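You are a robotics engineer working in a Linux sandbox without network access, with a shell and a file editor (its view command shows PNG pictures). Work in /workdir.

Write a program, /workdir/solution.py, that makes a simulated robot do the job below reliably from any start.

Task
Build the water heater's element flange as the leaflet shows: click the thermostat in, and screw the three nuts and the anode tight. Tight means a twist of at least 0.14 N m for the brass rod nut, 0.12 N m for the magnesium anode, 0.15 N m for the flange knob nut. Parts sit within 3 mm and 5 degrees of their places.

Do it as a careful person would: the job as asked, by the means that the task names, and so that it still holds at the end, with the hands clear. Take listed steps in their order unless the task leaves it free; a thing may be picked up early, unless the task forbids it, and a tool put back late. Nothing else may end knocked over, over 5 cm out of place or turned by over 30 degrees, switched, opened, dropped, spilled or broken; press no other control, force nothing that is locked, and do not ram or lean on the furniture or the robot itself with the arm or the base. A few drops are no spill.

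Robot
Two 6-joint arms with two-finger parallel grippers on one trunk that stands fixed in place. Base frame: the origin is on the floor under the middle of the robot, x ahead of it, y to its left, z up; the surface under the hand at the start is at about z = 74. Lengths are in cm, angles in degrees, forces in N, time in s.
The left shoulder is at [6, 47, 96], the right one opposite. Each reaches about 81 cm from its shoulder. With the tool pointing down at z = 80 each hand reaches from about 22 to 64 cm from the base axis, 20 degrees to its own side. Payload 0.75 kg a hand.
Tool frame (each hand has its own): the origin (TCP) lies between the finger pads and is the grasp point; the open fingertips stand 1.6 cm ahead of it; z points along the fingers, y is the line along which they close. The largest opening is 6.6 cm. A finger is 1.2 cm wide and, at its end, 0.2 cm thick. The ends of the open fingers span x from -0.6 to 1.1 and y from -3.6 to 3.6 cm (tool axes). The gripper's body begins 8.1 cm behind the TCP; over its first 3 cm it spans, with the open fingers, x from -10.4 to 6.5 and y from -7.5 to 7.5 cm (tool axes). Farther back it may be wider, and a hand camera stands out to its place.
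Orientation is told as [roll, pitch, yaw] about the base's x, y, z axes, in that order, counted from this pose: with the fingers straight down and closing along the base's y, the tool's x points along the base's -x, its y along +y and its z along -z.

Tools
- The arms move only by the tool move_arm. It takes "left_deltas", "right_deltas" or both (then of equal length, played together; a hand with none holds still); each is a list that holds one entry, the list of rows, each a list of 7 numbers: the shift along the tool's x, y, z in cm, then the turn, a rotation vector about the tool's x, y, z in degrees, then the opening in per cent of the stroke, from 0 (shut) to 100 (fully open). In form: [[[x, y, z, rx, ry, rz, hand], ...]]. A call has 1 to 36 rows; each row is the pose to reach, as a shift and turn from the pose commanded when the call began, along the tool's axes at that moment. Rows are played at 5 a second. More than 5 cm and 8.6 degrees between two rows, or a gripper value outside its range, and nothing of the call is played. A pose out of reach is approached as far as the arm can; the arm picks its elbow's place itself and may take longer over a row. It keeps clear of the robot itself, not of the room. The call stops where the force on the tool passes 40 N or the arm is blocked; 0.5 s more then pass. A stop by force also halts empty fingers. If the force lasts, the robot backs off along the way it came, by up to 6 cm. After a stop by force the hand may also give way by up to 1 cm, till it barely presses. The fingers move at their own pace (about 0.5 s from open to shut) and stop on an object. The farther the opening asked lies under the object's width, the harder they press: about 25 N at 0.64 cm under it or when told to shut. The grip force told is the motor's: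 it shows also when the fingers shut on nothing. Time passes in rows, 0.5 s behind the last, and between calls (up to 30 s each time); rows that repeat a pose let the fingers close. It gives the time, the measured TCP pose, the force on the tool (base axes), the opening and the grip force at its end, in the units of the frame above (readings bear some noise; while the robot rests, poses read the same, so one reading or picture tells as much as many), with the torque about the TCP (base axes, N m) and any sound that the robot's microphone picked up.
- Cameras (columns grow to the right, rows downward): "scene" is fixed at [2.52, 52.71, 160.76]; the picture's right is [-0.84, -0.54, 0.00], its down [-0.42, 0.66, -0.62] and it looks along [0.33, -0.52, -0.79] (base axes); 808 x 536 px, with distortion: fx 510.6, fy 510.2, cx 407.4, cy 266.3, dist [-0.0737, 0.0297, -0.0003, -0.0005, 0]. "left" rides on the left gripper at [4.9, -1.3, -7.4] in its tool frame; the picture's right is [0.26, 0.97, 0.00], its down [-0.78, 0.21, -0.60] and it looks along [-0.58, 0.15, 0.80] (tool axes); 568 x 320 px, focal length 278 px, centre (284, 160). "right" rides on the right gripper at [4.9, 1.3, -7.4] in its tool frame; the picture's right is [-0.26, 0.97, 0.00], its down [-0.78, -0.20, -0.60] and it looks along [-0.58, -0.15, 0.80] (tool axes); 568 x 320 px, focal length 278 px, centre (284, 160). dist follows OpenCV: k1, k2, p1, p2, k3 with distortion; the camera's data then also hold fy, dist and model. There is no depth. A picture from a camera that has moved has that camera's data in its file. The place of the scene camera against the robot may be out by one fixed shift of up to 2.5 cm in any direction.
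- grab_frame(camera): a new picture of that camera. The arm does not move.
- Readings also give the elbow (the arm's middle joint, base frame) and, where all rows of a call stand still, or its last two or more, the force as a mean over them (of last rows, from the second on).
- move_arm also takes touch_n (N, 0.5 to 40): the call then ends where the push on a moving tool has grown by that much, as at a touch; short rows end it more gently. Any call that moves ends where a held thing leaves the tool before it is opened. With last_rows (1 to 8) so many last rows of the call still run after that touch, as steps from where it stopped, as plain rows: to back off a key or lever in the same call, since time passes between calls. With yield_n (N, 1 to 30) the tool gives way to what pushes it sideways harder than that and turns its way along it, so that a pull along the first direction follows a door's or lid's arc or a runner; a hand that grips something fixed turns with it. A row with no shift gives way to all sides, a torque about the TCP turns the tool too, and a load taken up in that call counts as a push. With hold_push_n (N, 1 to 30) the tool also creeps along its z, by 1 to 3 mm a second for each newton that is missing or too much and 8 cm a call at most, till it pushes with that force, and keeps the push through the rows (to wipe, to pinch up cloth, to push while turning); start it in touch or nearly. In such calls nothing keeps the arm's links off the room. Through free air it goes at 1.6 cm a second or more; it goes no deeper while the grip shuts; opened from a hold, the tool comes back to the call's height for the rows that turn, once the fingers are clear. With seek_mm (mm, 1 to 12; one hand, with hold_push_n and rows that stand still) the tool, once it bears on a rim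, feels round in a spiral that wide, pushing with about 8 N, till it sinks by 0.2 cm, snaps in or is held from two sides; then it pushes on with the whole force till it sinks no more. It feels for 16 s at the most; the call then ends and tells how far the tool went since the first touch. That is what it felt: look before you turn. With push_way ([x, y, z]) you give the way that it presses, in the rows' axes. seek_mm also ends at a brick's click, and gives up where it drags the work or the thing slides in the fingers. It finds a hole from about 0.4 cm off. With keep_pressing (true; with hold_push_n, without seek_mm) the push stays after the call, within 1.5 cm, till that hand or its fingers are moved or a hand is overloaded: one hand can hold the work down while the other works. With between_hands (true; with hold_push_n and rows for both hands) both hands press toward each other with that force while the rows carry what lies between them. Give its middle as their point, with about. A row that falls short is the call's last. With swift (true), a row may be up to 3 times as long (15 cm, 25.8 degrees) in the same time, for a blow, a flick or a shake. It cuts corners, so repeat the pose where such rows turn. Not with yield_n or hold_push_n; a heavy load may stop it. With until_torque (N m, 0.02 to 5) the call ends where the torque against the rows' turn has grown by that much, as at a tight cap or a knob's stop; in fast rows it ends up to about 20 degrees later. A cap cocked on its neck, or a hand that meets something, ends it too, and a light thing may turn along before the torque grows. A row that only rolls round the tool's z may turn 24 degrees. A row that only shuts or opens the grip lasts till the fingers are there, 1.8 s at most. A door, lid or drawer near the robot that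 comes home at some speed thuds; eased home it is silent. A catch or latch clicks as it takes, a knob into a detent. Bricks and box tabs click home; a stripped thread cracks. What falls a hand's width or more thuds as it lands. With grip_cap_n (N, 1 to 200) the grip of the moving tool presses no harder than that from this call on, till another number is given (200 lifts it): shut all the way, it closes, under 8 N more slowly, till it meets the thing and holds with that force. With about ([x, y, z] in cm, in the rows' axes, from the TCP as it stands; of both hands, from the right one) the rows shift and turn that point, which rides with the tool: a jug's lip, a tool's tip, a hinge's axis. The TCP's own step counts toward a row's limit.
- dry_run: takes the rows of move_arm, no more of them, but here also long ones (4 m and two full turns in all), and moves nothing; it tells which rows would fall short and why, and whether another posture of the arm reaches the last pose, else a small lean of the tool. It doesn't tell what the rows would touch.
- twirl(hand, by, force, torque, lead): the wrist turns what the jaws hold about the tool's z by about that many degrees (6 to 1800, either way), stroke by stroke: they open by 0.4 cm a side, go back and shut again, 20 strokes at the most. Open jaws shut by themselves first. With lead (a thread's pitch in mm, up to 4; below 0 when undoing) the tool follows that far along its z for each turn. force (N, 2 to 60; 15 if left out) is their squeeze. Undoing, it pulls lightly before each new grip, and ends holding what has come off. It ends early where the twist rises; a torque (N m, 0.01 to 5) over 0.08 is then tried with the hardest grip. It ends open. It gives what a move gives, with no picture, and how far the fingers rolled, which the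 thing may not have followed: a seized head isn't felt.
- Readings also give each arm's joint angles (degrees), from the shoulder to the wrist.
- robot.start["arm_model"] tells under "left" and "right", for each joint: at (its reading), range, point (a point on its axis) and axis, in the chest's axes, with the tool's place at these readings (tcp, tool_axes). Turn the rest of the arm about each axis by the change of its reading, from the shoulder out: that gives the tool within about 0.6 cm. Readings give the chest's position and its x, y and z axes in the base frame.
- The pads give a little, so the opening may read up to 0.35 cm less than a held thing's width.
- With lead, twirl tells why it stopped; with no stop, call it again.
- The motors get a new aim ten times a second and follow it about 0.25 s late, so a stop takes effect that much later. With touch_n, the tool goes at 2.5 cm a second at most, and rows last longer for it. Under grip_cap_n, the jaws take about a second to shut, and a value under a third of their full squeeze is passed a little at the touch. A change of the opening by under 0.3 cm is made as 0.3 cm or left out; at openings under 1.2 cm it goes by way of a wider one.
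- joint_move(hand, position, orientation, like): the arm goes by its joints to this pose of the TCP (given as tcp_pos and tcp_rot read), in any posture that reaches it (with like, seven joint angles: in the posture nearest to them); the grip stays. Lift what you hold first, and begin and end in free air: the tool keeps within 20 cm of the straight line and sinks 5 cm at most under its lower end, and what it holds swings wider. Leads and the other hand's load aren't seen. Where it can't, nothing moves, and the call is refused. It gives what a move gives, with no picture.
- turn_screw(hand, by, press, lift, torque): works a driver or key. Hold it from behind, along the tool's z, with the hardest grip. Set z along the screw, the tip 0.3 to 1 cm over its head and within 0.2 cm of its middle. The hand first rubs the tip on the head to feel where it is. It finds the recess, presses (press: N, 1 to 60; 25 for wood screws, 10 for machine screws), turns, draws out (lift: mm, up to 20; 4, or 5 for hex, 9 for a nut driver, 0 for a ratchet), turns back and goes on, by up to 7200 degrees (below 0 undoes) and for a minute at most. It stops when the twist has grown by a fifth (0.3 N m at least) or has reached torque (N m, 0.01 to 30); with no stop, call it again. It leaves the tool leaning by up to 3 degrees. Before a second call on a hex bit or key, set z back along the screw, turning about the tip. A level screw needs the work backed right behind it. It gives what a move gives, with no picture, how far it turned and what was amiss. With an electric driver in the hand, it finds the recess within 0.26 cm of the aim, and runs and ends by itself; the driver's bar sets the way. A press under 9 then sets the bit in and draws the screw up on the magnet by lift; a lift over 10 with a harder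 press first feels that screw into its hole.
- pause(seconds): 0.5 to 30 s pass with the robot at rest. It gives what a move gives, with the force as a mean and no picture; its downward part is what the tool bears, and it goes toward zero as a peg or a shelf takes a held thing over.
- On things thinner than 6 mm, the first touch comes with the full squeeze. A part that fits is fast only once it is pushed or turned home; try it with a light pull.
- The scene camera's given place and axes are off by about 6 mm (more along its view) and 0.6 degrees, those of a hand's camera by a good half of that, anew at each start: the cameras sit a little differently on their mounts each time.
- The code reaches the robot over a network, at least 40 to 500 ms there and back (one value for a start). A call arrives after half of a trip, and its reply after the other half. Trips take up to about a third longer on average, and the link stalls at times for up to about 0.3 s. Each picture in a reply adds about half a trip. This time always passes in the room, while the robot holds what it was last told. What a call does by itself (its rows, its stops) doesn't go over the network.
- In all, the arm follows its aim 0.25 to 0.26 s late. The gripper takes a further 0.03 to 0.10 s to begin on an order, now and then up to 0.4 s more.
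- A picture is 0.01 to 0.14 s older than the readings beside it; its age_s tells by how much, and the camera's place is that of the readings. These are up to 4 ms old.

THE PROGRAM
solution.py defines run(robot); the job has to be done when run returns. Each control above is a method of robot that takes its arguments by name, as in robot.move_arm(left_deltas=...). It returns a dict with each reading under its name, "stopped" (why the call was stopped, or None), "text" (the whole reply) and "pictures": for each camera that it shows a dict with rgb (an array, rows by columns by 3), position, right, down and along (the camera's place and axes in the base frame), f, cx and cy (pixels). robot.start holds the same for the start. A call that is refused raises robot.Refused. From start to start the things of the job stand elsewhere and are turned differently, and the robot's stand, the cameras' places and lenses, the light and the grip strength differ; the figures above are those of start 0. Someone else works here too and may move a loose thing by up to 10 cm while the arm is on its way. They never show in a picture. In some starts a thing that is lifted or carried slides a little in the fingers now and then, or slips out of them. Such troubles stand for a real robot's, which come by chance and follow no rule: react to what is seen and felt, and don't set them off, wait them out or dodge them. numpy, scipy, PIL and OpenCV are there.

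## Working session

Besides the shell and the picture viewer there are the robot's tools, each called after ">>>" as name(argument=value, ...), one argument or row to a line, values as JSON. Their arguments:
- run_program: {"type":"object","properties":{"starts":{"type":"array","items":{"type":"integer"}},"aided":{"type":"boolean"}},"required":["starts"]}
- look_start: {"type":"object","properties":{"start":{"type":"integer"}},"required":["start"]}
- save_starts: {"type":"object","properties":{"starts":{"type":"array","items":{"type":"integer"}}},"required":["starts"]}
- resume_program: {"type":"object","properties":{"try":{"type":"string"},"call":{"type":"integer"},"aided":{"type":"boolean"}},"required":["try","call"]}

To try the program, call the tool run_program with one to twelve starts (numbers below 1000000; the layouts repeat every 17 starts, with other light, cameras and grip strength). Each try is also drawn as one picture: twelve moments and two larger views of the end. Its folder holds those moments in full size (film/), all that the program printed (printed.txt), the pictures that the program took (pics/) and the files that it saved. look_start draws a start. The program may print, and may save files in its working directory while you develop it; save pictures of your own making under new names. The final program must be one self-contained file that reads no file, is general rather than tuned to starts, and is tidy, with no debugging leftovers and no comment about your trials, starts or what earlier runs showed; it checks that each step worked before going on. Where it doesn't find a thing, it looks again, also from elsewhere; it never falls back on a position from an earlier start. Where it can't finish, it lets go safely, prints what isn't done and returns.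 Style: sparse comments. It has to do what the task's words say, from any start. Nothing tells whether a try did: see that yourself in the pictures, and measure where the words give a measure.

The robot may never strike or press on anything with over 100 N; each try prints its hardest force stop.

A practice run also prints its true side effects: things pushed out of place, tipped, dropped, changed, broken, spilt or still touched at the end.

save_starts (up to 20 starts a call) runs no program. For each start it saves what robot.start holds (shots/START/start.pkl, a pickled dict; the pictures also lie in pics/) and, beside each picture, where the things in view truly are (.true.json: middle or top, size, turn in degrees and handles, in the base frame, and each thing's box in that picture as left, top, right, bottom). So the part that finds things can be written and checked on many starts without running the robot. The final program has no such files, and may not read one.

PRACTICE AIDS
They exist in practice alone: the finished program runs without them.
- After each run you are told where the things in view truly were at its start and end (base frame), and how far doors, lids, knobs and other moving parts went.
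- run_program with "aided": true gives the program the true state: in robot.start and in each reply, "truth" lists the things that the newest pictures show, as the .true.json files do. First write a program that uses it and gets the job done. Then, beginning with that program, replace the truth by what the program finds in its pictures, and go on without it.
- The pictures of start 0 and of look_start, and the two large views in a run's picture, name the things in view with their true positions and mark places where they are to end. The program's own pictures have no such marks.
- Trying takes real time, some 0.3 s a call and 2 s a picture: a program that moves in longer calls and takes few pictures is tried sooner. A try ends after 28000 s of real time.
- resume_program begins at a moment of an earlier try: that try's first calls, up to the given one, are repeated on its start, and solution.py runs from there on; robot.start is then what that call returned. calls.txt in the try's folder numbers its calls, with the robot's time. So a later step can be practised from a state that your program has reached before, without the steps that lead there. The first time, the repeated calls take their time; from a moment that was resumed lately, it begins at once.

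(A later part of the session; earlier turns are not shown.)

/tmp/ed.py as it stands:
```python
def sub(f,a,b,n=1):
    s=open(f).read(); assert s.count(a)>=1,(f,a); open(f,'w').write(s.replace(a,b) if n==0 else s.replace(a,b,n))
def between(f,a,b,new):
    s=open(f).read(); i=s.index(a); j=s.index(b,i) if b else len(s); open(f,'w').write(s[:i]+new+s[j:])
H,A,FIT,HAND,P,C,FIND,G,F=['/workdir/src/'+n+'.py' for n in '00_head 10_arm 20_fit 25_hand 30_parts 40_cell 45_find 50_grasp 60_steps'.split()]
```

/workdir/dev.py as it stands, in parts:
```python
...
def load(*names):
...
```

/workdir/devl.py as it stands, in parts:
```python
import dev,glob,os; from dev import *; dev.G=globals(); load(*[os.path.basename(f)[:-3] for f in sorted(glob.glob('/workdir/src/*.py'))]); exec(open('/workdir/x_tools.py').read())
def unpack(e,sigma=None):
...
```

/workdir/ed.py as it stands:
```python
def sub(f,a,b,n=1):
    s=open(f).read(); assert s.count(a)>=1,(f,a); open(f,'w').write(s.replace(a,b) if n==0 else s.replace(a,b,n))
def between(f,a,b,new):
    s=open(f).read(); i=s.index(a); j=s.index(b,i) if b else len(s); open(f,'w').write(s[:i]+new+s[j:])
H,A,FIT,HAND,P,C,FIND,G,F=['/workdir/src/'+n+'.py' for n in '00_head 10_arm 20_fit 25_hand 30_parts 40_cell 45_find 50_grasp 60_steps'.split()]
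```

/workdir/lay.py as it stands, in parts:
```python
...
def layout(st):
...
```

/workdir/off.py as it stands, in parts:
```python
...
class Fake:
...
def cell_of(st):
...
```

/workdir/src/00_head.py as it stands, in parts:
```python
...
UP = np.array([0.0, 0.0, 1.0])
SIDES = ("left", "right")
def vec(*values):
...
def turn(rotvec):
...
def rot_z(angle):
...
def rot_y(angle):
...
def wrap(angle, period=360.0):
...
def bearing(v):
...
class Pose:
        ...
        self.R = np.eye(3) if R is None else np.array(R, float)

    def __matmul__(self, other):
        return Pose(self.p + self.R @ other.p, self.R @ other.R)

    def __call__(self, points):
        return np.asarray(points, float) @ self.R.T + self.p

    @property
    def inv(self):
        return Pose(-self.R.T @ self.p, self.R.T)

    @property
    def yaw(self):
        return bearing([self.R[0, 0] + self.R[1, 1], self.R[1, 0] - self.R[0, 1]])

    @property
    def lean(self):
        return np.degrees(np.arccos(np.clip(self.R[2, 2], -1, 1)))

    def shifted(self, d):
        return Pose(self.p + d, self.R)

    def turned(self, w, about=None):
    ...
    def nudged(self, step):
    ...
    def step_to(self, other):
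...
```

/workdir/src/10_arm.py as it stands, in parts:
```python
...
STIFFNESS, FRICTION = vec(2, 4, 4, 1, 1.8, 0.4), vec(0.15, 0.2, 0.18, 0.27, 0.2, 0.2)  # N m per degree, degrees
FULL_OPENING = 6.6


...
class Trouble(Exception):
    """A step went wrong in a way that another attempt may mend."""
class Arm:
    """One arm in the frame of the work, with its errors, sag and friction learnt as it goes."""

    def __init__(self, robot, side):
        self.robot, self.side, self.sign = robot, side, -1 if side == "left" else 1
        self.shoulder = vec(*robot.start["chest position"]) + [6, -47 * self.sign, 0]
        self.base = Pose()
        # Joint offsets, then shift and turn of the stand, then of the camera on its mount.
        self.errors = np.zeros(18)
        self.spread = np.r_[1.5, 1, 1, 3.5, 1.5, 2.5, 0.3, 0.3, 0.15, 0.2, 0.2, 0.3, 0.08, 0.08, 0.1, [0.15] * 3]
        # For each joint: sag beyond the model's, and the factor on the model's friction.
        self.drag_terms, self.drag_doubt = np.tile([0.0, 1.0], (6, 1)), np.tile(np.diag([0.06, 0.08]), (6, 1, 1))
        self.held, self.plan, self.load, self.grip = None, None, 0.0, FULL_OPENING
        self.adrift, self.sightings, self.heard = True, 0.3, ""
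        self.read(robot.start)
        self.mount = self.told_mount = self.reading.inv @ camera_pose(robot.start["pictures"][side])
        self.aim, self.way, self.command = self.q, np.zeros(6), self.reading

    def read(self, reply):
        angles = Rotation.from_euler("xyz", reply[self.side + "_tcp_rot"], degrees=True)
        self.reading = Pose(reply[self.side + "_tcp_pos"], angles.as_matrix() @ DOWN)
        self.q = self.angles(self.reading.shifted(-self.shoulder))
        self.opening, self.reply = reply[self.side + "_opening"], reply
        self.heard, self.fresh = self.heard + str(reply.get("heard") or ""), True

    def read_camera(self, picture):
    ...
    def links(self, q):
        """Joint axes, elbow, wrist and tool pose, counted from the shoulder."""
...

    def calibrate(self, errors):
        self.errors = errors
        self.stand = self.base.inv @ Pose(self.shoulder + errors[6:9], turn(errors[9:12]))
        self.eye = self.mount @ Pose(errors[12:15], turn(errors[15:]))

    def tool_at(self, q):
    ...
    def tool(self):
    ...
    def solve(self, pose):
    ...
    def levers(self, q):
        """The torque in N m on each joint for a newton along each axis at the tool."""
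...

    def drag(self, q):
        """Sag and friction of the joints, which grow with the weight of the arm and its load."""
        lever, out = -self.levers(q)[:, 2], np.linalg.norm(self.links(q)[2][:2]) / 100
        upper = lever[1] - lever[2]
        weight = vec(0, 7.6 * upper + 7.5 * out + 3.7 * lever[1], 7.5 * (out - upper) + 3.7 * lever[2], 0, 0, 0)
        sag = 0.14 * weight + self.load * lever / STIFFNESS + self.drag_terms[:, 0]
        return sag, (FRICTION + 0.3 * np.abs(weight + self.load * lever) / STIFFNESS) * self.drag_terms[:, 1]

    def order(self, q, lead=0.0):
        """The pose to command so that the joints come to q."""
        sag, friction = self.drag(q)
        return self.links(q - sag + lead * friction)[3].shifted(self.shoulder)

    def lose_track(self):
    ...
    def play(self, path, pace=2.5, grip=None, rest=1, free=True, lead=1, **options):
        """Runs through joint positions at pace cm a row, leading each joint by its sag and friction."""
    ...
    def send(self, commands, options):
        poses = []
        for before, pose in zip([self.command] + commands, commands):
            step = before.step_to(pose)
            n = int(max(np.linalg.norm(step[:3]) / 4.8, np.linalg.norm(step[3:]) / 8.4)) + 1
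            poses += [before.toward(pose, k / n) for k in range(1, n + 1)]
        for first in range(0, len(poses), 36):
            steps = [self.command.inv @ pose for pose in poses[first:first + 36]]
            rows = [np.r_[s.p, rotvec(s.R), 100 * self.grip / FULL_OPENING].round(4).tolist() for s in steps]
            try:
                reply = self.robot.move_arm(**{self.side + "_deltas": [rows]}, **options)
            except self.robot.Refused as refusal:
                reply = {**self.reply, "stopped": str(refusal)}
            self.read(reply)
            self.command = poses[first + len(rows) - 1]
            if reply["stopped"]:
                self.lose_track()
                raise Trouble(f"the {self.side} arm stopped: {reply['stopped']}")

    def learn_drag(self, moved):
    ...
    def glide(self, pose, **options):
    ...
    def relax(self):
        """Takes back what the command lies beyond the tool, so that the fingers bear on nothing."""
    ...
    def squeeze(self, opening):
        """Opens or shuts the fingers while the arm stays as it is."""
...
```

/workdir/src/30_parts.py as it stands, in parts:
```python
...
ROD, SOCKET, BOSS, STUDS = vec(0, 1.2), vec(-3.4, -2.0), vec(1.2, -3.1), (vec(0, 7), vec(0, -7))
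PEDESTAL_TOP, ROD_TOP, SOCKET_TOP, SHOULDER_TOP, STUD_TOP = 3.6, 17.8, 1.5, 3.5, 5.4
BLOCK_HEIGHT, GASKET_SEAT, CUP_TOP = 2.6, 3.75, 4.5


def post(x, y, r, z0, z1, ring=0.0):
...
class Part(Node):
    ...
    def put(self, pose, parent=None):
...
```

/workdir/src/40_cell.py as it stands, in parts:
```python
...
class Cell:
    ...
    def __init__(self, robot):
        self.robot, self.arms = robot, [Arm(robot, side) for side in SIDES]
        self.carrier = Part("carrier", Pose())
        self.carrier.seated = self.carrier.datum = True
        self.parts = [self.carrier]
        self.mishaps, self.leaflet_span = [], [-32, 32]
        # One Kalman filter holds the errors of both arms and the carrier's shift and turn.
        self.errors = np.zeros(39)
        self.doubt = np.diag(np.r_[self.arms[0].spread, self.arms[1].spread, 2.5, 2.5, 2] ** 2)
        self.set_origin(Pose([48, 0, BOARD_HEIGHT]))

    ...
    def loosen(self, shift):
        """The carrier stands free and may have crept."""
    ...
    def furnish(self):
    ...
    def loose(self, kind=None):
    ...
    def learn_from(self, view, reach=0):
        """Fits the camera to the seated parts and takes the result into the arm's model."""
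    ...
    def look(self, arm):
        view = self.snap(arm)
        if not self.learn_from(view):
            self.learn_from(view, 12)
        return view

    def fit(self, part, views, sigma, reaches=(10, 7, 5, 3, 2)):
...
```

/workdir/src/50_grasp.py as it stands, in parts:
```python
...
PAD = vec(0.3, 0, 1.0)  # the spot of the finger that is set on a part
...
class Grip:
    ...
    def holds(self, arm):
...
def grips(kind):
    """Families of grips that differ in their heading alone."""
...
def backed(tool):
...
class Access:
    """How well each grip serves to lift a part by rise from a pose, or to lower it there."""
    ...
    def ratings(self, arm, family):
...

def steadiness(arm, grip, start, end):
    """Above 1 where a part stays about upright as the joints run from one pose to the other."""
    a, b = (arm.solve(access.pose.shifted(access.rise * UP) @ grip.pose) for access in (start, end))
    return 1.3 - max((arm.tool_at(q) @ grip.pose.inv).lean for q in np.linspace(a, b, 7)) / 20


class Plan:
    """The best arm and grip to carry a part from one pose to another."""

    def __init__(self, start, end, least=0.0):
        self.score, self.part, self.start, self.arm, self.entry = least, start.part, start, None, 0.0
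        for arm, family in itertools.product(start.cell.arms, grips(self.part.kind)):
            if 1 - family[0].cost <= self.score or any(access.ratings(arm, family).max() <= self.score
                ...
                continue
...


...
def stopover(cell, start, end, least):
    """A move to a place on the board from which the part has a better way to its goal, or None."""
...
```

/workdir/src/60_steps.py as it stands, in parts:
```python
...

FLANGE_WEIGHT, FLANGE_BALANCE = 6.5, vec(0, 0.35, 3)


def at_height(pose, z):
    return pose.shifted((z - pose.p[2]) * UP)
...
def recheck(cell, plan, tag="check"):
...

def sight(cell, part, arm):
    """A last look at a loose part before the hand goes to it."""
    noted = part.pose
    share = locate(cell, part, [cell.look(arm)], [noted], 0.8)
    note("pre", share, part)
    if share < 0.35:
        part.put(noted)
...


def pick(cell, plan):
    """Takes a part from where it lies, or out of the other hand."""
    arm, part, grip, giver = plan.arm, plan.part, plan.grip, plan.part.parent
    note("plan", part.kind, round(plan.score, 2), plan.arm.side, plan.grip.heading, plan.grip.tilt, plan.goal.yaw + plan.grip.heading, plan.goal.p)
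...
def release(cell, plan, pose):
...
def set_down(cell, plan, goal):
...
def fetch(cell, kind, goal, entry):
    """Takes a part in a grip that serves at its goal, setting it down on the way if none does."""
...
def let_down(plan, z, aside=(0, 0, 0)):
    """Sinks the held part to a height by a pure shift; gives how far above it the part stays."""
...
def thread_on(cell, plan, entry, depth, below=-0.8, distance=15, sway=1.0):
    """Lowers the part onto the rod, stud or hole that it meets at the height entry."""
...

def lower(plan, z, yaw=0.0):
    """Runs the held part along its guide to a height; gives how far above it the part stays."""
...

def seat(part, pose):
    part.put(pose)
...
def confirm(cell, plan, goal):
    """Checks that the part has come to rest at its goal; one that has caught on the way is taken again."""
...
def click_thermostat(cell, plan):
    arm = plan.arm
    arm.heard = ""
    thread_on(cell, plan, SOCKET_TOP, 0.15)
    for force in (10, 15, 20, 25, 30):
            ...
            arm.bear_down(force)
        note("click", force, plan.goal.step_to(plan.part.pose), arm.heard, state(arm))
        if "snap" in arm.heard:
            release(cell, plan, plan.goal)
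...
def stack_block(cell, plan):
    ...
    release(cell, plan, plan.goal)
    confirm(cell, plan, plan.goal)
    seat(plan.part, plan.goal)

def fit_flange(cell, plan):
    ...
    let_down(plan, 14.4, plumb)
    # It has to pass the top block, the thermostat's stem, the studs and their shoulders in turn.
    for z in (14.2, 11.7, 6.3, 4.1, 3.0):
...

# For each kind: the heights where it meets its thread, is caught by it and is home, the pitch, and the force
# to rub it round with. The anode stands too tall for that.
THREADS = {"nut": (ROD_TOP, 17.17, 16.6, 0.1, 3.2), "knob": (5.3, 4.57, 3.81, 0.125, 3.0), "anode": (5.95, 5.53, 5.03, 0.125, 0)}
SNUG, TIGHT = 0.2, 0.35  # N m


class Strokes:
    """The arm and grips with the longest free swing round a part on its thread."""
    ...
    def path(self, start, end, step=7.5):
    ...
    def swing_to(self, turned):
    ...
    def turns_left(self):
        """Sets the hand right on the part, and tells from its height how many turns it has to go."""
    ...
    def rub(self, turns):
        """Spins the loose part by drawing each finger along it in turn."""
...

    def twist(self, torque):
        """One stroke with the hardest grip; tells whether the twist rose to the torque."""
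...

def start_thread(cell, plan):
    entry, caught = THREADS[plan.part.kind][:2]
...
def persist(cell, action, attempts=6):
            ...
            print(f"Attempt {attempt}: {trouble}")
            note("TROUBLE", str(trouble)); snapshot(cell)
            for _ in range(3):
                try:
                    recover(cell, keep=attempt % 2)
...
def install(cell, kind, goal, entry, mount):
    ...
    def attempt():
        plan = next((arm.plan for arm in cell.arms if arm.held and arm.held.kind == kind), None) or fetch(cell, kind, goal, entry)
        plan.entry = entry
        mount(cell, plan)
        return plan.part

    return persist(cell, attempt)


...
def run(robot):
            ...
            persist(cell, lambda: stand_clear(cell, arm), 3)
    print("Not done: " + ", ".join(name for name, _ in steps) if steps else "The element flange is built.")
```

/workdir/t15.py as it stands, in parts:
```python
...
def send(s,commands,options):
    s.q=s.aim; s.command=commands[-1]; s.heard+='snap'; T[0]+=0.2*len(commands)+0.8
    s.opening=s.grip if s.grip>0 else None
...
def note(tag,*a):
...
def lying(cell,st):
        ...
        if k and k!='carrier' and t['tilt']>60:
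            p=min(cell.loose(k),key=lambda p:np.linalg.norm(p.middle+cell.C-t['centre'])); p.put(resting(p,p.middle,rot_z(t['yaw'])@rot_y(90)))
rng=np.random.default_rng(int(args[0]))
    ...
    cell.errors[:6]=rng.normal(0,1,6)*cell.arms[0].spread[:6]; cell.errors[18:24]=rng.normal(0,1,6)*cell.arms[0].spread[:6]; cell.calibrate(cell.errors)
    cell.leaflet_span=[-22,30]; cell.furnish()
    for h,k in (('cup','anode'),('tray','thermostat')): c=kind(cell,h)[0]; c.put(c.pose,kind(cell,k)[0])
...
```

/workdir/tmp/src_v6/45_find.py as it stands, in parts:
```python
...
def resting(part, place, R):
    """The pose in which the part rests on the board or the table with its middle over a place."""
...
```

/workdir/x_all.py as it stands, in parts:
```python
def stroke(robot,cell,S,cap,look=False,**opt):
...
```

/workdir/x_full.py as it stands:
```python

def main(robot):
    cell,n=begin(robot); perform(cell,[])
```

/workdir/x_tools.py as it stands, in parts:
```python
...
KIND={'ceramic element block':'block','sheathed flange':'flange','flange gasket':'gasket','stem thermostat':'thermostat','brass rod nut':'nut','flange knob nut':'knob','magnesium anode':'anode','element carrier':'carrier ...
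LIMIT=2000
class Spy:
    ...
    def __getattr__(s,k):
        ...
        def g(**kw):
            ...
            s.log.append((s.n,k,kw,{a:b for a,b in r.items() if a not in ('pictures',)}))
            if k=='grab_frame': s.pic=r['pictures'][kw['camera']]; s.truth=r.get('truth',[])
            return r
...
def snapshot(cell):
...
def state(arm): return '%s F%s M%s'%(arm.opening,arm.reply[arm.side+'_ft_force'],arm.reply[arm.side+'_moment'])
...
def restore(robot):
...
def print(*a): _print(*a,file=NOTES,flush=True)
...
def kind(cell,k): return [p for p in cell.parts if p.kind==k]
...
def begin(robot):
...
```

```bash
cd /workdir && cp -r src tmp/src_v7 && cat > e50.py <<'EOF'
from ed import *
# sounds
sub(A,'def __init__(self, robot, side):\n        self.robot, self.side, self.sign = robot, side, -1 if side == "left" else 1',
      'def __init__(self, robot, side, sounds):\n        self.robot, self.sounds, self.side, self.sign = robot, sounds, side, -1 if side == "left" else 1')
sub(A,'self.adrift, self.sightings, self.heard = True, 0.3, ""','self.adrift, self.sightings = True, 0.3')
sub(A,'''        self.opening, self.reply = reply[self.side + "_opening"], reply
        self.heard, self.fresh = self.heard + str(reply.get("heard") or ""), True
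''','''        self.opening, self.reply, self.fresh = reply[self.side + "_opening"], reply, True
        self.sounds.append(str(reply.get("heard")))
''')
sub(C,'''        self.robot, self.arms = robot, [Arm(robot, side) for side in SIDES]
''','''        self.robot, self.sounds = robot, []
        self.arms = [Arm(robot, side, self.sounds) for side in SIDES]
''')
sub(C,'''    def calibrate(self, errors):
        base =''','''    @property
    def clicked(self):
        """Whether the thermostat was last heard to snap in, not to pop out."""
        heard = " ".join(self.sounds)
        return heard.rfind("snap") > heard.rfind("pop")

    def calibrate(self, errors):
        base =''')
# desync guard
sub(A,'''                reply = {**self.reply, "stopped": str(refusal)}
            self.read(reply)
            self.command = poses[first + len(rows) - 1]
            if reply["stopped"]:
                self.lose_track()
                raise Trouble(f"the {self.side} arm stopped: {reply['stopped']}")
''','''                reply = {**self.reply, "stopped": str(refusal), "heard": None}
            self.read(reply)
            self.command = poses[first + len(rows) - 1]
            if reply["stopped"] or "out of reach" in reply["text"]:
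                self.lose_track()
                raise Trouble(f"the {self.side} arm stopped: {reply['stopped'] or 'out of reach'}")
''')
# shoulder strength
between(A,'    def drag(self, q):','    def order(','''    def weight(self, q):
        """The torque in N m on each joint from the arm's own weight, and from each newton of load."""
        lever, out = -self.levers(q)[:, 2], np.linalg.norm(self.links(q)[2][:2]) / 100
        upper = lever[1] - lever[2]
        return vec(0, 7.6 * upper + 7.5 * out + 3.7 * lever[1], 7.5 * (out - upper) + 3.7 * lever[2], 0, 0, 0), lever

    def drag(self, q):
        """Sag and friction of the joints, which grow with the weight of the arm and its load."""
        weight, lever = self.weight(q)
        sag = 0.14 * weight + self.load * lever / STIFFNESS + self.drag_terms[:, 0]
        return sag, (FRICTION + 0.3 * np.abs(weight + self.load * lever) / STIFFNESS) * self.drag_terms[:, 1]

''')
sub(A,'FULL_OPENING = 6.6\n','FULL_OPENING, SHOULDER_TORQUE = 6.6, 11.4\n')
between(G,'def steadiness(','class Plan','''def carrying(arm, grip, start, end):
    """Above 1 where the shoulder lifts the flange with ease, and it stays about upright on its way."""
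    a, b = (arm.solve(access.pose.shifted(access.rise * UP) @ grip.pose) for access in (start, end))
    weight, lever = arm.weight(a)
    lean = max((arm.tool_at(q) @ grip.pose.inv).lean for q in np.linspace(a, b, 7))
    return min((SHOULDER_TORQUE - weight[1] - FLANGE_WEIGHT * lever[1]) / 0.8, 1.3 - lean / 20)


''')
sub(G,'steadiness(arm','carrying(arm')
sub(F,'FLANGE_WEIGHT, FLANGE_BALANCE = 6.5, vec(0, 0.35, 3)\n\n\n','')
sub(P,'BLOCK_HEIGHT, GASKET_SEAT, CUP_TOP = 2.6, 3.75, 4.5\n','BLOCK_HEIGHT, GASKET_SEAT, CUP_TOP = 2.6, 3.75, 4.5\nFLANGE_WEIGHT, FLANGE_BALANCE = 6.5, vec(0, 0.35, 3)\n')
# re-lock
sub(C,'''        if not self.learn_from(view):
            self.learn_from(view, 12)
        return view
''','''        for reach in (0, 12, 40):
            if self.learn_from(view, reach):
                break
        return view
''')
sub(F,'''            note("TROUBLE", str(trouble)); snapshot(cell)
''','''            note("TROUBLE", str(trouble)); snapshot(cell)
            cell.loosen(0.6)
''')
# start pose, stopover plans
sub(F,'''        sight(cell, part, arm)
    pose = part.pose @ grip.pose
''','''        sight(cell, part, arm)
        if np.linalg.norm(part.pose.p - plan.start.pose.p) < 1.5:
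            plan.start.pose = part.pose
    pose = part.pose @ grip.pose
''')
sub(F,'''        pick(cell, plan)
        return plan
''','''        plan.entry = entry
        pick(cell, plan)
        return plan
''')
sub(F,'''        plan = next((arm.plan for arm in cell.arms if arm.held and arm.held.kind == kind), None) or fetch(cell, kind, goal, entry)
        plan.entry = entry
''','''        plan = next((arm.plan for arm in cell.arms if arm.held and arm.held.kind == kind), None)
        if plan and not plan.entry:
            set_down(cell, plan, plan.goal)
        if not (plan and plan.entry):
            plan = fetch(cell, kind, goal, entry)
        plan.entry = entry
''')
# thermostat
sub(F,'''    arm = plan.arm
    arm.heard = ""
    thread_on(cell, plan, SOCKET_TOP, 0.15)''','''    arm = plan.arm
    thread_on(cell, plan, SOCKET_TOP, 0.15)''')
sub(F,'''plan.goal.step_to(plan.part.pose), arm.heard, state(arm))
        if "snap" in arm.heard:''','''plan.goal.step_to(plan.part.pose), state(arm))
        if cell.clicked:''')
# flange
between(F,'def lower(plan','def seat(','''def lower(plan, z, yaw=0.0, mend=0.0):
    """Runs the held part along its guide to a height, less a share of what the arm is off by; gives how far above it stays."""
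    arm, part = plan.arm, plan.part
    goal, miss = plan.goal.turned(yaw * UP, np.r_[ROD, 0]), arm.tool_at(arm.aim).step_to(arm.tool)
    heights = np.linspace(part.pose.p[2], z, int(abs(part.pose.p[2] - z) / 0.7) + 2)[1:]
    arm.play([arm.solve((at_height(goal, h) @ part.local.inv).nudged(-mend * miss)) for h in heights], pace=1, free=False)
    note("lower", z, yaw, plan.goal.step_to(part.pose), (part.pose(np.r_[ROD, 11]) - np.r_[ROD, 0])[:2], state(arm))
    return part.pose.p[2] - z


''')
between(F,'    # It has to pass the top block','    confirm(cell, plan, plan.goal)\n    seat(part, Pose([*part','''    # It has to pass the top block, the thermostat's stem and the studs in turn.
    for z in (14.2, 11.7, 9.0, 6.2, 4.1):
        recheck(cell, plan, "stage")
        high = let_down(plan, z) if z < STUD_TOP else lower(plan, z, mend=0.8 * (z < 11))
        note("high", high, plan.goal.step_to(part.pose), (part.pose(np.r_[ROD, 11]) - np.r_[ROD, 0])[:2], state(arm))
        for yaw in (2.5, -2.5, 0, 5, -5, 0):
            if high < 0.75:
                break
            if not yaw:
                lower(plan, part.pose.p[2] + 1.5)
                recheck(cell, plan, "again")
            high = lower(plan, z, yaw)
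        if high >= 0.75:
            raise Trouble("the flange does not go down")
    # It slides the last millimetres by itself; pressed home, it would lever the thermostat out by its stem.
    arm.squeeze(plan.grip.opening)
    release(cell, plan, plan.goal)
''')
# tightness
sub(F,'''# For each kind: the heights where it meets its thread, is caught by it and is home, the pitch, and the force
# to rub it round with. The anode stands too tall for that.
THREADS = {"nut": (ROD_TOP, 17.17, 16.6, 0.1, 3.2), "knob": (5.3, 4.57, 3.81, 0.125, 3.0), "anode": (5.95, 5.53, 5.03, 0.125, 0)}
SNUG, TIGHT = 0.2, 0.35  # N m
''','''# For each kind: the heights where it meets its thread, is caught by it and is home, the pitch, and the force
# to rub it round with. The anode stands too tall for that.
THREADS = {"nut": (ROD_TOP, 17.17, 16.6, 0.1, 3.2), "knob": (5.3, 4.57, 3.81, 0.125, 3.0), "anode": (5.95, 5.53, 5.03, 0.125, 0)}
TIGHT, STOP_TORQUE = {"nut": 0.14, "knob": 0.15, "anode": 0.12}, 0.2  # N m
''')
between(F,'    def twist(self, torque):','def start_thread','''    def torque(self):
        """The twist about the part's axis as the motors tell it, the joints' friction included."""
        arm = self.arm
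        force, moment = (vec(*arm.reply[arm.side + name]) for name in ("_ft_force", "_moment"))
        return (moment + np.cross(force, arm.tool.R @ PAD / 100))[2]

    def friction(self):
        """What a stroke reads with open fingers."""
        self.swing_to(0)
        self.swing_to(self.swing)
        note("idle", self.torque(), state(self.arm))
        return self.torque()

    def twist(self, angle, **limit):
        """One stroke with the hardest grip; gives the twist at its end, or None if the limit stopped it."""
        arm = self.arm
        self.swing_to(0)
        arm.squeeze(0)
        if not self.grip.holds(arm):
            raise Trouble(f"the grip missed the {self.part.kind}")
        try:
            arm.play(self.path(0, angle, 5), pace=4, free=False, **limit)
        except Trouble:
            if "torque grew" not in str(arm.reply["stopped"]):
                raise
        stopped, torque, self.at = arm.reply["stopped"], self.torque(), wrap(self.grip.heading - bearing(arm.tool.R[:, 2]))
        note("twist", torque, self.at, self.pose(self.at).step_to(arm.tool)[:3], state(arm), bool(stopped))
        if stopped:
            arm.relax()
        arm.squeeze(self.grip.opening)
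        return None if stopped else torque


def screw_home(cell, part):
    strokes = Strokes(cell, part)
    note("strokes", strokes.arm.side, strokes.grip.heading, strokes.swing, strokes.grip.tilt)
    strokes.begin()
    turns, idle = strokes.turns_left(), 0
    while strokes.force and turns > 0.6 and idle < 2:
        strokes.rub(min(turns + 0.3, 3))
        before, turns = turns, strokes.turns_left()
        idle += before - turns < 0.4
    # On a tight part the stroke stops at its limit, or the fingers slip at a twist well above that of a free stroke.
    free, signs = [strokes.friction()], 0
    for count in range(1, int((max(turns, 0) + 3) * 360 / strokes.swing)):
        torque = strokes.twist(strokes.swing, until_torque=STOP_TORQUE)
        if torque is None:
            signs += 2
        elif torque > np.median(free) + TIGHT[part.kind] and turns < 2:
            signs += 1
        else:
            free.append(torque)
        if signs >= 3:
            break
        if count % 3 == 0:
            turns = strokes.turns_left()
    # A stop jerks the hand back, so the last stroke has no limit.
    strokes.twist(min(strokes.swing, 45))
    if strokes.turns_left() > 2 or not signs:
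        raise Trouble(f"the {part.kind} does not get tight")
    strokes.arm.glide(backed(strokes.arm.tool), pace=0.8)


''')
sub(F,'''    print("Not done: " + ", ".join(name for name, _ in steps) if steps else "The element flange is built.")''',
'''    missing = [name for name, _ in steps]
    if not cell.clicked and "thermostat" not in missing:
        missing.append("thermostat (it has popped out of its catch)")
    print("Not done: " + ", ".join(missing) if missing else "The element flange is built.")''')
sub('x_tools.py','LIMIT=2000','LIMIT=3200')
sub('x_tools.py',"            if k=='grab_frame': s.pic","            if r.get('heard'): print('%4d #%d HEARD'%(s.t,s.n),r['heard'])\n            if k=='grab_frame': s.pic")
sub('t15.py',"s.heard+='snap'","s.sounds.append('snap')")
sub('t15.py',"rot_z(t['yaw'])@rot_y(90)","rot_z(t['yaw']+90)@rot_y(90)")
sub('t15.py',"    cell.leaflet_span=[-22,30]","    cell.leaflet_span=[-20,20]")
EOF
python e50.py && ./build.sh x_tools.py x_full.py && cat off.py | head -30
```

```text
2162 solution.py
from devl import *
import lay,sys,time
class Fake:
    class Refused(Exception): pass
    def __init__(s,st): s.start=pickle.load(open(f'/workdir/shots/{st}/start.pkl','rb')); s.t=0; s.truth=[]
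def cell_of(st):
    r=Fake(st); cell=Cell(r); truth_parts(cell,lay.layout(st))
    for a in cell.arms: a.aim=a.q=REST
    return cell
def why(cell,arm,part,tool,opening):
    q=arm.solve(tool); hand=hand_balls(opening,arm.sign); balls=cell.arm_balls(arm,q,hand); out=[]
    for name,g in [('room',bulk_gap(cell.room,balls))]+[(p.kind,p.gap(balls)) for p in cell.parts if p is not part]:
        if g.min()<1.2: k=g.argmin(); out.append((name,round(g.min(),2),hand[k,:3].round(1).tolist() if k<len(hand) else 'arm'))
    return q.round(0),round(arm.slack(q)),out
```

```bash
cd /workdir && cat devl.py | head -5; cp solution.py devl.py; (OMP_NUM_THREADS=1 timeout 560 python t15.py 1 0 1 2 3 4 5 6 7 8 > tmp/d1.txt 2>&1 &) ; OMP_NUM_THREADS=1 timeout 560 python t15.py 1 9 10 11 12 13 14 15 16 > tmp/d2.txt 2>&1; sleep 15; cat tmp/d1.txt tmp/d2.txt | sed 's/\[h[^]]*\]//g' | cut -c1-330
```

```text
import dev,glob,os; from dev import *; dev.G=globals(); load(*[os.path.basename(f)[:-3] for f in sorted(glob.glob('/workdir/src/*.py'))]); exec(open('/workdir/x_tools.py').read())
def unpack(e,sigma=None):
    pic=dict(e['pic']); pic['rgb']=cv2.imdecode(pic['rgb'],1); v=View(pic,Node(Pose(*e['cam']),sigma))
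    v.others=[Node(Pose(*e['other']),screens=hand_screens(e.get('other_opening',6.6)))]; v.e=e; v.opening=e['opening']
    if 'eye' in e: v.hand=Node(Pose(*e['eye']).inv,parent=v.node,screens=hand_screens(e['opening']))
0 tL0.89 tR0.91 bL0.90 bR0.89 bL0.90 bL0.77 bL0.89 nL0.89 /r90,70 fR0.51 gR0.80 kL0.82 /l-70,70 kR0.88 /r130,70 aR0.89  /l0,100  783s cpu 29s
1 tL0.46 bL0.90 bL0.89 bL0.89 bL0.89 bL0.89 nL0.38 /l-10,70 fR0.56 gR0.84 kL0.89 /l-50,70 kR0.85 /r110,70 aR0.87  /l0,100  723s cpu 24s
2 tL0.41 bL0.88 bL0.89 bL0.88 bL0.77 bL0.85 nL0.89 /r90,70 fR0.71 fR0.79 gR0.85 kL0.88 /l-70,70 kR0.77 /r130,70 aR0.89  /l0,100  773s cpu 38s
3 tL0.45 bL0.89 bL0.89 bL0.90 bL0.87 bL0.88 nL0.89 /l-10,70 fR0.43 gR0.49 kL0.73 /l-30,70 aR0.96 aL0.96 kR0.87 aR0.96  kR0.89 /r90,70 aR0.78  /r90,90  864s cpu 38s
4 tL0.88 tR0.81 bL0.86 bL0.90 bL0.89 bL0.88 bL0.89 nL0.92 /r80,70 fR0.64 fR0.64 gR0.72 kL0.90 /l-30,70 kR0.89 /r100,70 aR0.82  /r90,100  768s cpu 31s
5 tL0.45 bL0.60 bR0.91 bL0.88 bL0.89 bL0.89 nL0.86 /r90,70 fR0.66 gR0.85 kL0.89 /l-60,70 kR0.89 /r110,70 aR0.87  /r100,100  717s cpu 26s
6 tL0.43 bL0.89 bL0.88 bL0.89 bL0.89 bL0.77 nL0.89 /r90,70 fR0.60 gR0.85 kL0.89 /l-70,70 kR0.79 /r130,70 aR0.90  /l0,100  732s cpu 30s
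7 tL0.49 bL0.89 bR0.90 bL0.89 bL0.89 bL0.88 nL0.91 /l-10,70 fR0.66 gR0.83 kR0.79 kL0.89 /l-60,70 kR0.88 /r110,70 aR0.86  /r100,100  793s cpu 32s
8 tL0.51 bL0.89 bL0.92 bL0.89 bL0.88 bL0.85 nR0.91 /l-10,70 fR0.67 gR0.85 kL0.89 /l-40,70 !!no grip for the knob !!no grip for the knob !!no grip for the knob !!no grip for the knob !!no grip for the knob !!no grip for the knob FAIL knob nut 2 too many mishaps 548s cpu 31s
9 tL0.86 tR0.91 bL0.88 bL0.88 bL0.89 bL0.89 bL0.88 nL0.89 /r90,70 fR0.70 fR0.79 gR0.76 kR0.37 kL0.88 /l-70,70 kR0.89 /r130,70 aR0.89  /l0,100  852s cpu 45s
10 tL0.46 bL0.89 bR0.43 bL0.89 bL0.77 bL0.85 nL0.89 /l-10,70 fR0.69 fR0.75 gR0.84 kL0.89 /l-50,70 kR0.88 /r110,70 aR0.87  /l0,100  777s cpu 34s
11 tL0.88 tL0.62 bL0.65 bL0.89 bL0.89 bL0.89 bL0.88 nL0.59 /l-10,70 fR0.72 fR0.47 gR0.49 kL0.91 /l-30,70 kR0.89 /r90,70 aR0.78  /r90,90  768s cpu 32s
12 tL0.42 bL0.89 bL0.89 bL0.89 bL0.89 bL0.88 nL0.86 /l-10,70 fR0.66 gR0.82 kR0.89 kL0.90 /l-50,70 kR0.88 /r110,70 aR0.87  /r100,100  778s cpu 30s
13 tL0.80 tL0.89 bL0.88 bL0.89 bR0.89 bL0.88 bL0.85 nL0.88 /r90,70 fR0.72 fR0.68 gR0.85 kL0.89 /l-70,70 kR0.89 /r130,70 aR0.89  /l0,100  803s cpu 48s
14 tL0.44 bL0.89 bL0.89 bL0.88 bL0.79 bL0.89 nR0.90 /r90,70 fR0.73 fR0.70 gR0.85 kL0.90 /l-60,70 kR0.59 kR0.83 /r110,70 aR0.87  /r100,100  789s cpu 42s
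15 tL0.88 tL0.89 bR0.44 bL0.89 bL0.91 bL0.89 bL0.89 nR0.90 /l-20,70 fR0.66 gR0.84 kL0.90 /l-50,70 kR0.88 /r110,70 aR0.88  /r100,100  791s cpu 32s
16 tL0.54 bL0.72 bR0.90 bL0.88 bL0.90 bL0.89 nL0.89 /l-10,70 fR0.73 fR0.70 gR0.85 kL0.71 /l-40,70 kR0.88 /r130,70 aR0.83  /r100,100  739s cpu 31s
```

```bash
cd /workdir && python - <<'EOF'
import lay
print([(t['name'][-8:],t['centre'],t['yaw'],t['tilt']) for t in lay.layout(8) if 'knob' in t['name'] or 'board' in t['name'] or 'anode' in t['name']])
EOF
sed -n '/===== knob nut 2/,/strokes/p' runs/030_start93/notes.txt | grep "plan\|inspect\|seen\|TROUBLE" | cut -c1-170; cat t16.py | head -30
```

```text
[('knob nut', [46.9, 14.4, 76.1], -114.0, 0), ('knob nut', [67.0, -27.0, 75.2], -97.0, 90), ('um anode', [55.5, -38.5, 84.2], -90.0, 0), ('rk board', [45.5, -2.5, 76.7], -90.0, 0)]
 975 #533/181 inspect knob right 0.64 err [-0.13  0.06  0.09] yaw -4.1/-7.0 lean 90.0/90 [ 17.18 -24.36   0.39]
 981 #535/182 inspect knob right 0.66 err [ 0.07 -0.15  0.04] yaw -6.6/-7.0 lean 90.0/90 [ 17.38 -24.51   0.34]
 981 #535/183 seen 0.66 err [ 0.07 -0.15  0.04] yaw -6.6/-7.0 lean 90.0/90 [ 17.38 -24.51   0.34]
 981 #535/183 plan knob 0.51 right 0 135 0.00 [ -1.9 -16.    1.3]
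1015 #553/187 inspect knob right 0.68 err [-0.16 -0.05  0.1 ] yaw 0.6/0.0 lean 90.0/90 [ -1.76 -16.17   1.3 ]
1018 #555/188 inspect knob right 0.75 err [-0.04 -0.18  0.11] yaw -0.5/0.0 lean 90.0/90 [ -1.64 -16.27   1.31]
1018 #555/189 seen 0.75 err [-0.04 -0.18  0.11] yaw -0.5/0.0 lean 90.0/90 [ -1.64 -16.27   1.31]
1018 #555/189 plan knob 0.51 right 0 70 90.00 [ 0.   -7.    4.57]
# lying parts: planner over all yaws
from off import *
import sys; from builtins import print
for st in map(int,sys.argv[1:]):
    for t in lay.layout(st):
        k=KIND.get(t['name'])
        if k and k!='carrier' and t['tilt']>60: break
    print(st,k,t['centre'],t['yaw'],t['tilt'])
    for dy in (0,90,180,270):
        cell=cell_of(st); cell.leaflet_span=[-22,30]; cell.furnish()
        for h,kk in (('cup','anode'),('tray','thermostat')): c=kind(cell,h)[0]; c.put(c.pose,kind(cell,kk)[0])
        gone=['thermostat','block']+(['nut','flange','gasket'] if k=='knob' else [])
        tray=kind(cell,'tray')[0]; tray.put(tray.pose); tray.seated=True
        for n,b in enumerate(kind(cell,'block')): seat(b,Pose([*ROD,3.6+2.6*n]))
        seat(kind(cell,'thermostat')[0],Pose([*SOCKET,1]))
        if k=='knob':
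            seat(kind(cell,'nut')[0],Pose([*ROD,16.6])); seat(kind(cell,'flange')[0],Pose([0,0,3.5])); seat(kind(cell,'gasket')[0],Pose([0,0,3.75]))
        p=min(cell.loose(k),key=lambda p:np.linalg.norm(p.middle+cell.C-t['centre'])); p.put(resting(p,p.middle,rot_z(t['yaw']+dy)@rot_y(90)))
        out=[]
        for axis in (STUDS if k=='knob' else [ROD]):
            entry,caught=THREADS[k][:2]; goal=Pose([*axis,caught],rot_z(90)); t0=time.time()
            start,end=Access(cell,p,p.pose),Access(cell,p,goal,entry+3.2-goal.p[2]); plan=Plan(start,end,0.1)
            s='%.2f'%plan.score
            if plan.score<0.4:
                m=stopover(cell,start,end,plan.score+0.15*bool(plan.arm)); s+=' stop %s'%(m and '%.2f %s lean %.0f'%(m.score,m.goal.p,m.goal.lean))
            out.append(s+' %.0fs'%(time.time()-t0))
        print('  ',dy,p.middle,out,flush=True)
```

```bash
cd /workdir && python - <<'EOF'
from off import *
from builtins import print
import devl,base64,glob
print([(t['name'],t['centre'],t['size'],t['yaw']) for t in lay.layout(8) if 'leaf' in t['name']])
for f in sorted(glob.glob('runs/030_*')):
    out=[]
    for ck in ('finding_the_carrier','gasket','knob_nut_2'):
        try: devl.STATE=base64.b64encode(open(f+'/ck_%s.pkl'%ck,'rb').read())
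        except Exception: continue
        cell,=restore(Fake(8)); out.append(cell.leaflet_span)
    n=int(f.split('start')[1]); L=pickle.load(open(f+'/log.pkl','rb'))
    t=[t for _,k,_,r in L for t in r.get('truth',[]) if 'leaf' in t['name']]
    print(f[-3:],n%17,out,t and (np.array(t[0]['centre'])-cell.C,t[0]['size'],t[0]['yaw']))
EOF
```

```text
[('element flange leaflet', [76.4, 4.5, 87.3], [42.0, 19.3, 26.5], -94.0)]
100 15 [[-32, 17], [-32, 17], [-32, 17]] (array([30.4, -8.1, 12.4]), [42.0, 19.3, 26.5], -96.0)
t85 0 [[-29, 21], [-27, 21]] (array([30.8, -2.5, 12.4]), [42.0, 19.3, 26.5], -101.0)
t86 1 [[-18, 32], [-18, 32], [-18, 32]] (array([30.6,  6.7, 12.4]), [42.0, 19.3, 26.5], -96.0)
t87 2 [[-16, 32], [-16, 32], [-16, 32]] (array([30.6,  8.6, 12.4]), [42.0, 19.3, 26.5], -99.0)
t88 3 [[-22, 30], [-22, 30], [-22, 30]] (array([30.2,  3.9, 12.4]), [42.0, 19.3, 26.5], -95.0)
t89 4 [[-23, 25], [-23, 25], [-23, 25]] (array([31.9,  1.9, 12.4]), [42.0, 19.3, 26.5], -93.0)
t90 5 [[-32, 17], [-32, 17], [-32, 17]] (array([30.9, -7.9, 12.4]), [42.0, 19.3, 26.5], -94.0)
t91 6 [[-31, 21], [-30, 21], [-30, 21]] (array([28. , -4.6, 12.4]), [42.0, 19.3, 26.5], -92.0)
t93 8 [[-18, 32], [-18, 32], [-18, 32]] (array([28.2,  7.3, 12.4]), [42.0, 19.3, 26.5], -94.0)
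t95 10 [[-18, 32], [-18, 32], [-18, 32]] (array([29.2,  7.6, 12.4]), [42.0, 19.3, 26.5], -88.0)
t96 11 [[-24, 25], [-23, 25], [-23, 25]] (array([30. ,  1.1, 12.4]), [42.0, 19.3, 26.5], -100.0)
t99 14 [[-20, 30], [-20, 30], [-20, 30]] (array([31.2,  5. , 12.4]), [42.0, 19.3, 26.5], -94.0)
```

```bash
cd /workdir && cat > t17.py <<'EOF'
from off import *
import sys; from builtins import print
st=8; rng=np.random.default_rng(3)
for t in lay.layout(st):
    k=KIND.get(t['name'])
    if k and k!='carrier' and t['tilt']>60: break
for low in (-17,-18,-19,-20,-22):
    out=[]
    for trial in range(4):
        cell=cell_of(st); cell.leaflet_span=[low,32]; cell.furnish()
        cell.errors[:6]=rng.normal(0,1,6)*cell.arms[0].spread[:6]; cell.errors[18:24]=rng.normal(0,1,6)*cell.arms[0].spread[:6]; cell.calibrate(cell.errors)
        for h,kk in (('cup','anode'),('tray','thermostat')): c=kind(cell,h)[0]; c.put(c.pose,kind(cell,kk)[0])
        tray=kind(cell,'tray')[0]; tray.put(tray.pose); tray.seated=True
        for n,b in enumerate(kind(cell,'block')): seat(b,Pose([*ROD,3.6+2.6*n]))
        seat(kind(cell,'thermostat')[0],Pose([*SOCKET,1]))
        seat(kind(cell,'nut')[0],Pose([*ROD,16.6])); seat(kind(cell,'flange')[0],Pose([0,0,3.5])); seat(kind(cell,'gasket')[0],Pose([0,0,3.75]))
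        p=min(cell.loose(k),key=lambda p:np.linalg.norm(p.middle+cell.C-t['centre'])); p.put(resting(p,p.middle,rot_z(t['yaw']+90+rng.normal()*4)@rot_y(90)))
        axis=STUDS[1]; entry,caught=THREADS[k][:2]; goal=Pose([*axis,caught],rot_z(90)); t0=time.time()
        start,end=Access(cell,p,p.pose),Access(cell,p,goal,entry+3.2-goal.p[2]); plan=Plan(start,end,0.1)
        best=max((start.ratings(a,f).max(),f[0].tilt,f[start.ratings(a,f).argmax()].heading) for a in cell.arms for f in grips(k))
        s='%.2f best %.2f/%d/%d'%(plan.score,*best)
        if plan.score<0.4:
            m=stopover(cell,start,end,plan.score+0.15*bool(plan.arm)); s+=' stop %s'%(m and '%.2f'%(m.score))
        out.append(s)
    print(low,p.middle,out,flush=True)
EOF
python t17.py
```

```text
-17 [ 18.5 -24.5   0.4] ['0.10 best 0.54/135/0 stop 0.54', '0.10 best 0.53/135/0 stop 0.53', '0.10 best 0.55/135/0 stop 0.55', '0.10 best 0.58/135/0 stop 0.58']
-18 [ 18.5 -24.5   0.4] ['0.10 best 0.51/135/0 stop 0.51', '0.10 best 0.62/135/0 stop 0.62', '0.10 best 0.52/135/0 stop 0.52', '0.10 best 0.46/135/0 stop 0.46']
-19 [ 18.5 -24.5   0.4] ['0.10 best 0.19/135/0 stop 0.19', '0.10 best 0.47/135/0 stop 0.47', '0.10 best 0.36/110/0 stop 0.36', '0.10 best 0.58/135/0 stop 0.58']
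-20 [ 18.5 -24.5   0.4] ['0.10 best -0.00/110/10 stop None', '0.10 best 0.19/135/0 stop 0.19', '0.10 best -0.09/110/10 stop None', '0.10 best 0.00/110/10 stop None']
-22 [ 18.5 -24.5   0.4] ['0.10 best -1.00/42/-180 stop None', '0.10 best -1.00/42/-180 stop None', '0.10 best -1.00/42/-180 stop None', '0.10 best -1.00/42/-180 stop None']
```

```bash
cd /workdir; ls; cat build.sh; wc -l src/*; grep -n "def bound_leaflet" -A32 src/45_find.py
```

```text
__pycache__
an1.py
an10.py
an11.py
an12.py
an13.py
an2.py
an20.py
an21.py
an22.py
an23.py
an24.py
an25.py
an26.py
an27.py
an3.py
an30.py
an31.py
an32.py
an33.py
an34.py
an35.py
an36.py
an37.py
an38.py
an4.py
an40.py
an41.py
an42.py
an43.py
an44.py
an45.py
an5.py
an6.py
an7.py
an8.py
an9.py
build.sh
col0.py
dev.py
devl.py
e50.py
ed.py
exp1.py
geo.py
kin.py
lay.py
lg.py
lib0.py
mont.py
off.py
pics
runs
shots
solution.py
src
start0
sv.py
t1.py
t10.py
t11.py
t12.py
t13.py
t14.py
t15.py
t16.py
t17.py
t2.py
t3.py
t4.py
t5.py
t6.py
t7.py
t8.py
t9.py
tmp
x_all.py
x_blk.py
x_body.py
x_full.py
x_geo.py
x_ins.py
x_nut.py
x_part.py
x_pop.py
x_set.py
x_survey.py
x_tools.py
x_turn.py
#!/bin/bash
# [CK=runs/.../ck_x.pkl] build.sh [extra files]: concatenates src/*.py (and the extras) to solution.py
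cd /workdir; cat src/*.py "$@" > solution.py
if [ $# -gt 0 ]; then if [ -n "$CK" ]; then echo "STATE='$(base64 -w0 $CK)'" >> solution.py; else echo "STATE=None" >> solution.py; fi; fi
python -m py_compile solution.py && wc -l solution.py
   93 src/00_head.py
  229 src/10_arm.py
  280 src/20_fit.py
   72 src/25_hand.py
  105 src/30_parts.py
  235 src/40_cell.py
  276 src/45_find.py
  146 src/50_grasp.py
  594 src/60_steps.py
 2030 total
119:def bound_leaflet(cell, view, table):
120-    """Narrows the span in which the leaflet may stand, as far as bare table shows beside it."""
121-    for y in (*range(-32, -12), *range(13, 33)):
122-        points = vec(*itertools.product((20.5, 24), (y - 1, y, y + 1), [2]))
123-        if view.sees(points, view.screens + cell.parts).all() and view.sample(view.project(points), table).min() > 0.5:
124-            low, high = cell.leaflet_span
125-            cell.leaflet_span = [max(low, y - 2), high] if y < 0 else [low, min(high, y + 2)]
126-    cell.furnish()
127-
128-
129-def take_stock(cell, view):
130-    """Enters the loose parts that a view shows, in place of what was noted there before; gives those parts."""
131-    seen, shown = open_ground(cell, view), []
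132-    if seen is None:
133-        return shown
134-    maps, rank, eye = colours(view, seen), list(LOOKS).index, view.node.pose.p
135-    bound_leaflet(cell, view, maps["table"])
136-    for kind, (colour, *disc, spread) in LOOKS.items():
137-        for place in spots(view, maps[colour], seen, *disc):
138-            part, before = Part(kind, Pose(place)), cell.parts
139-            twins = [other for other in cell.loose(kind) if np.linalg.norm((other.middle - place)[:2]) < part.radius + spread]
140-            rivals = twins + [other for other in before if other.kind not in HOLDERS.values() and part.clashes(other)]
141-            if any(other in shown or other not in cell.loose() or rank(other.kind) < rank(kind) for other in rivals):
142-                continue
143-            cell.parts = cell.besides([thing for other in rivals for thing in cell.with_riders(other)]) + [part]
144-            if kind in HOLDERS and not any(other.kind == HOLDERS[kind] for other in cell.parts):
145-                cell.parts.append(Part(HOLDERS[kind], Pose(), part))
146-            part.put(twins[0].pose if twins else part.pose)
147-            part.trust = locate(cell, part, [view], attitudes(part, place) + [twin.pose for twin in twins], spread)
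148-            part.distance, whole = np.linalg.norm(part.middle - eye), in_view(cell, view, part)
149-            if part.trust < {"anode": 0.62, "flange": 0.55, "thermostat": 0.53}.get(kind, 0.47) or whole < (0.35 if twins else 0.6):
150-                cell.parts = before
151-            elif twins and np.linalg.norm(twins[0].middle - part.middle) < 1.5 and (whole < 0.6 or twins[0].distance < part.distance - 8):
```

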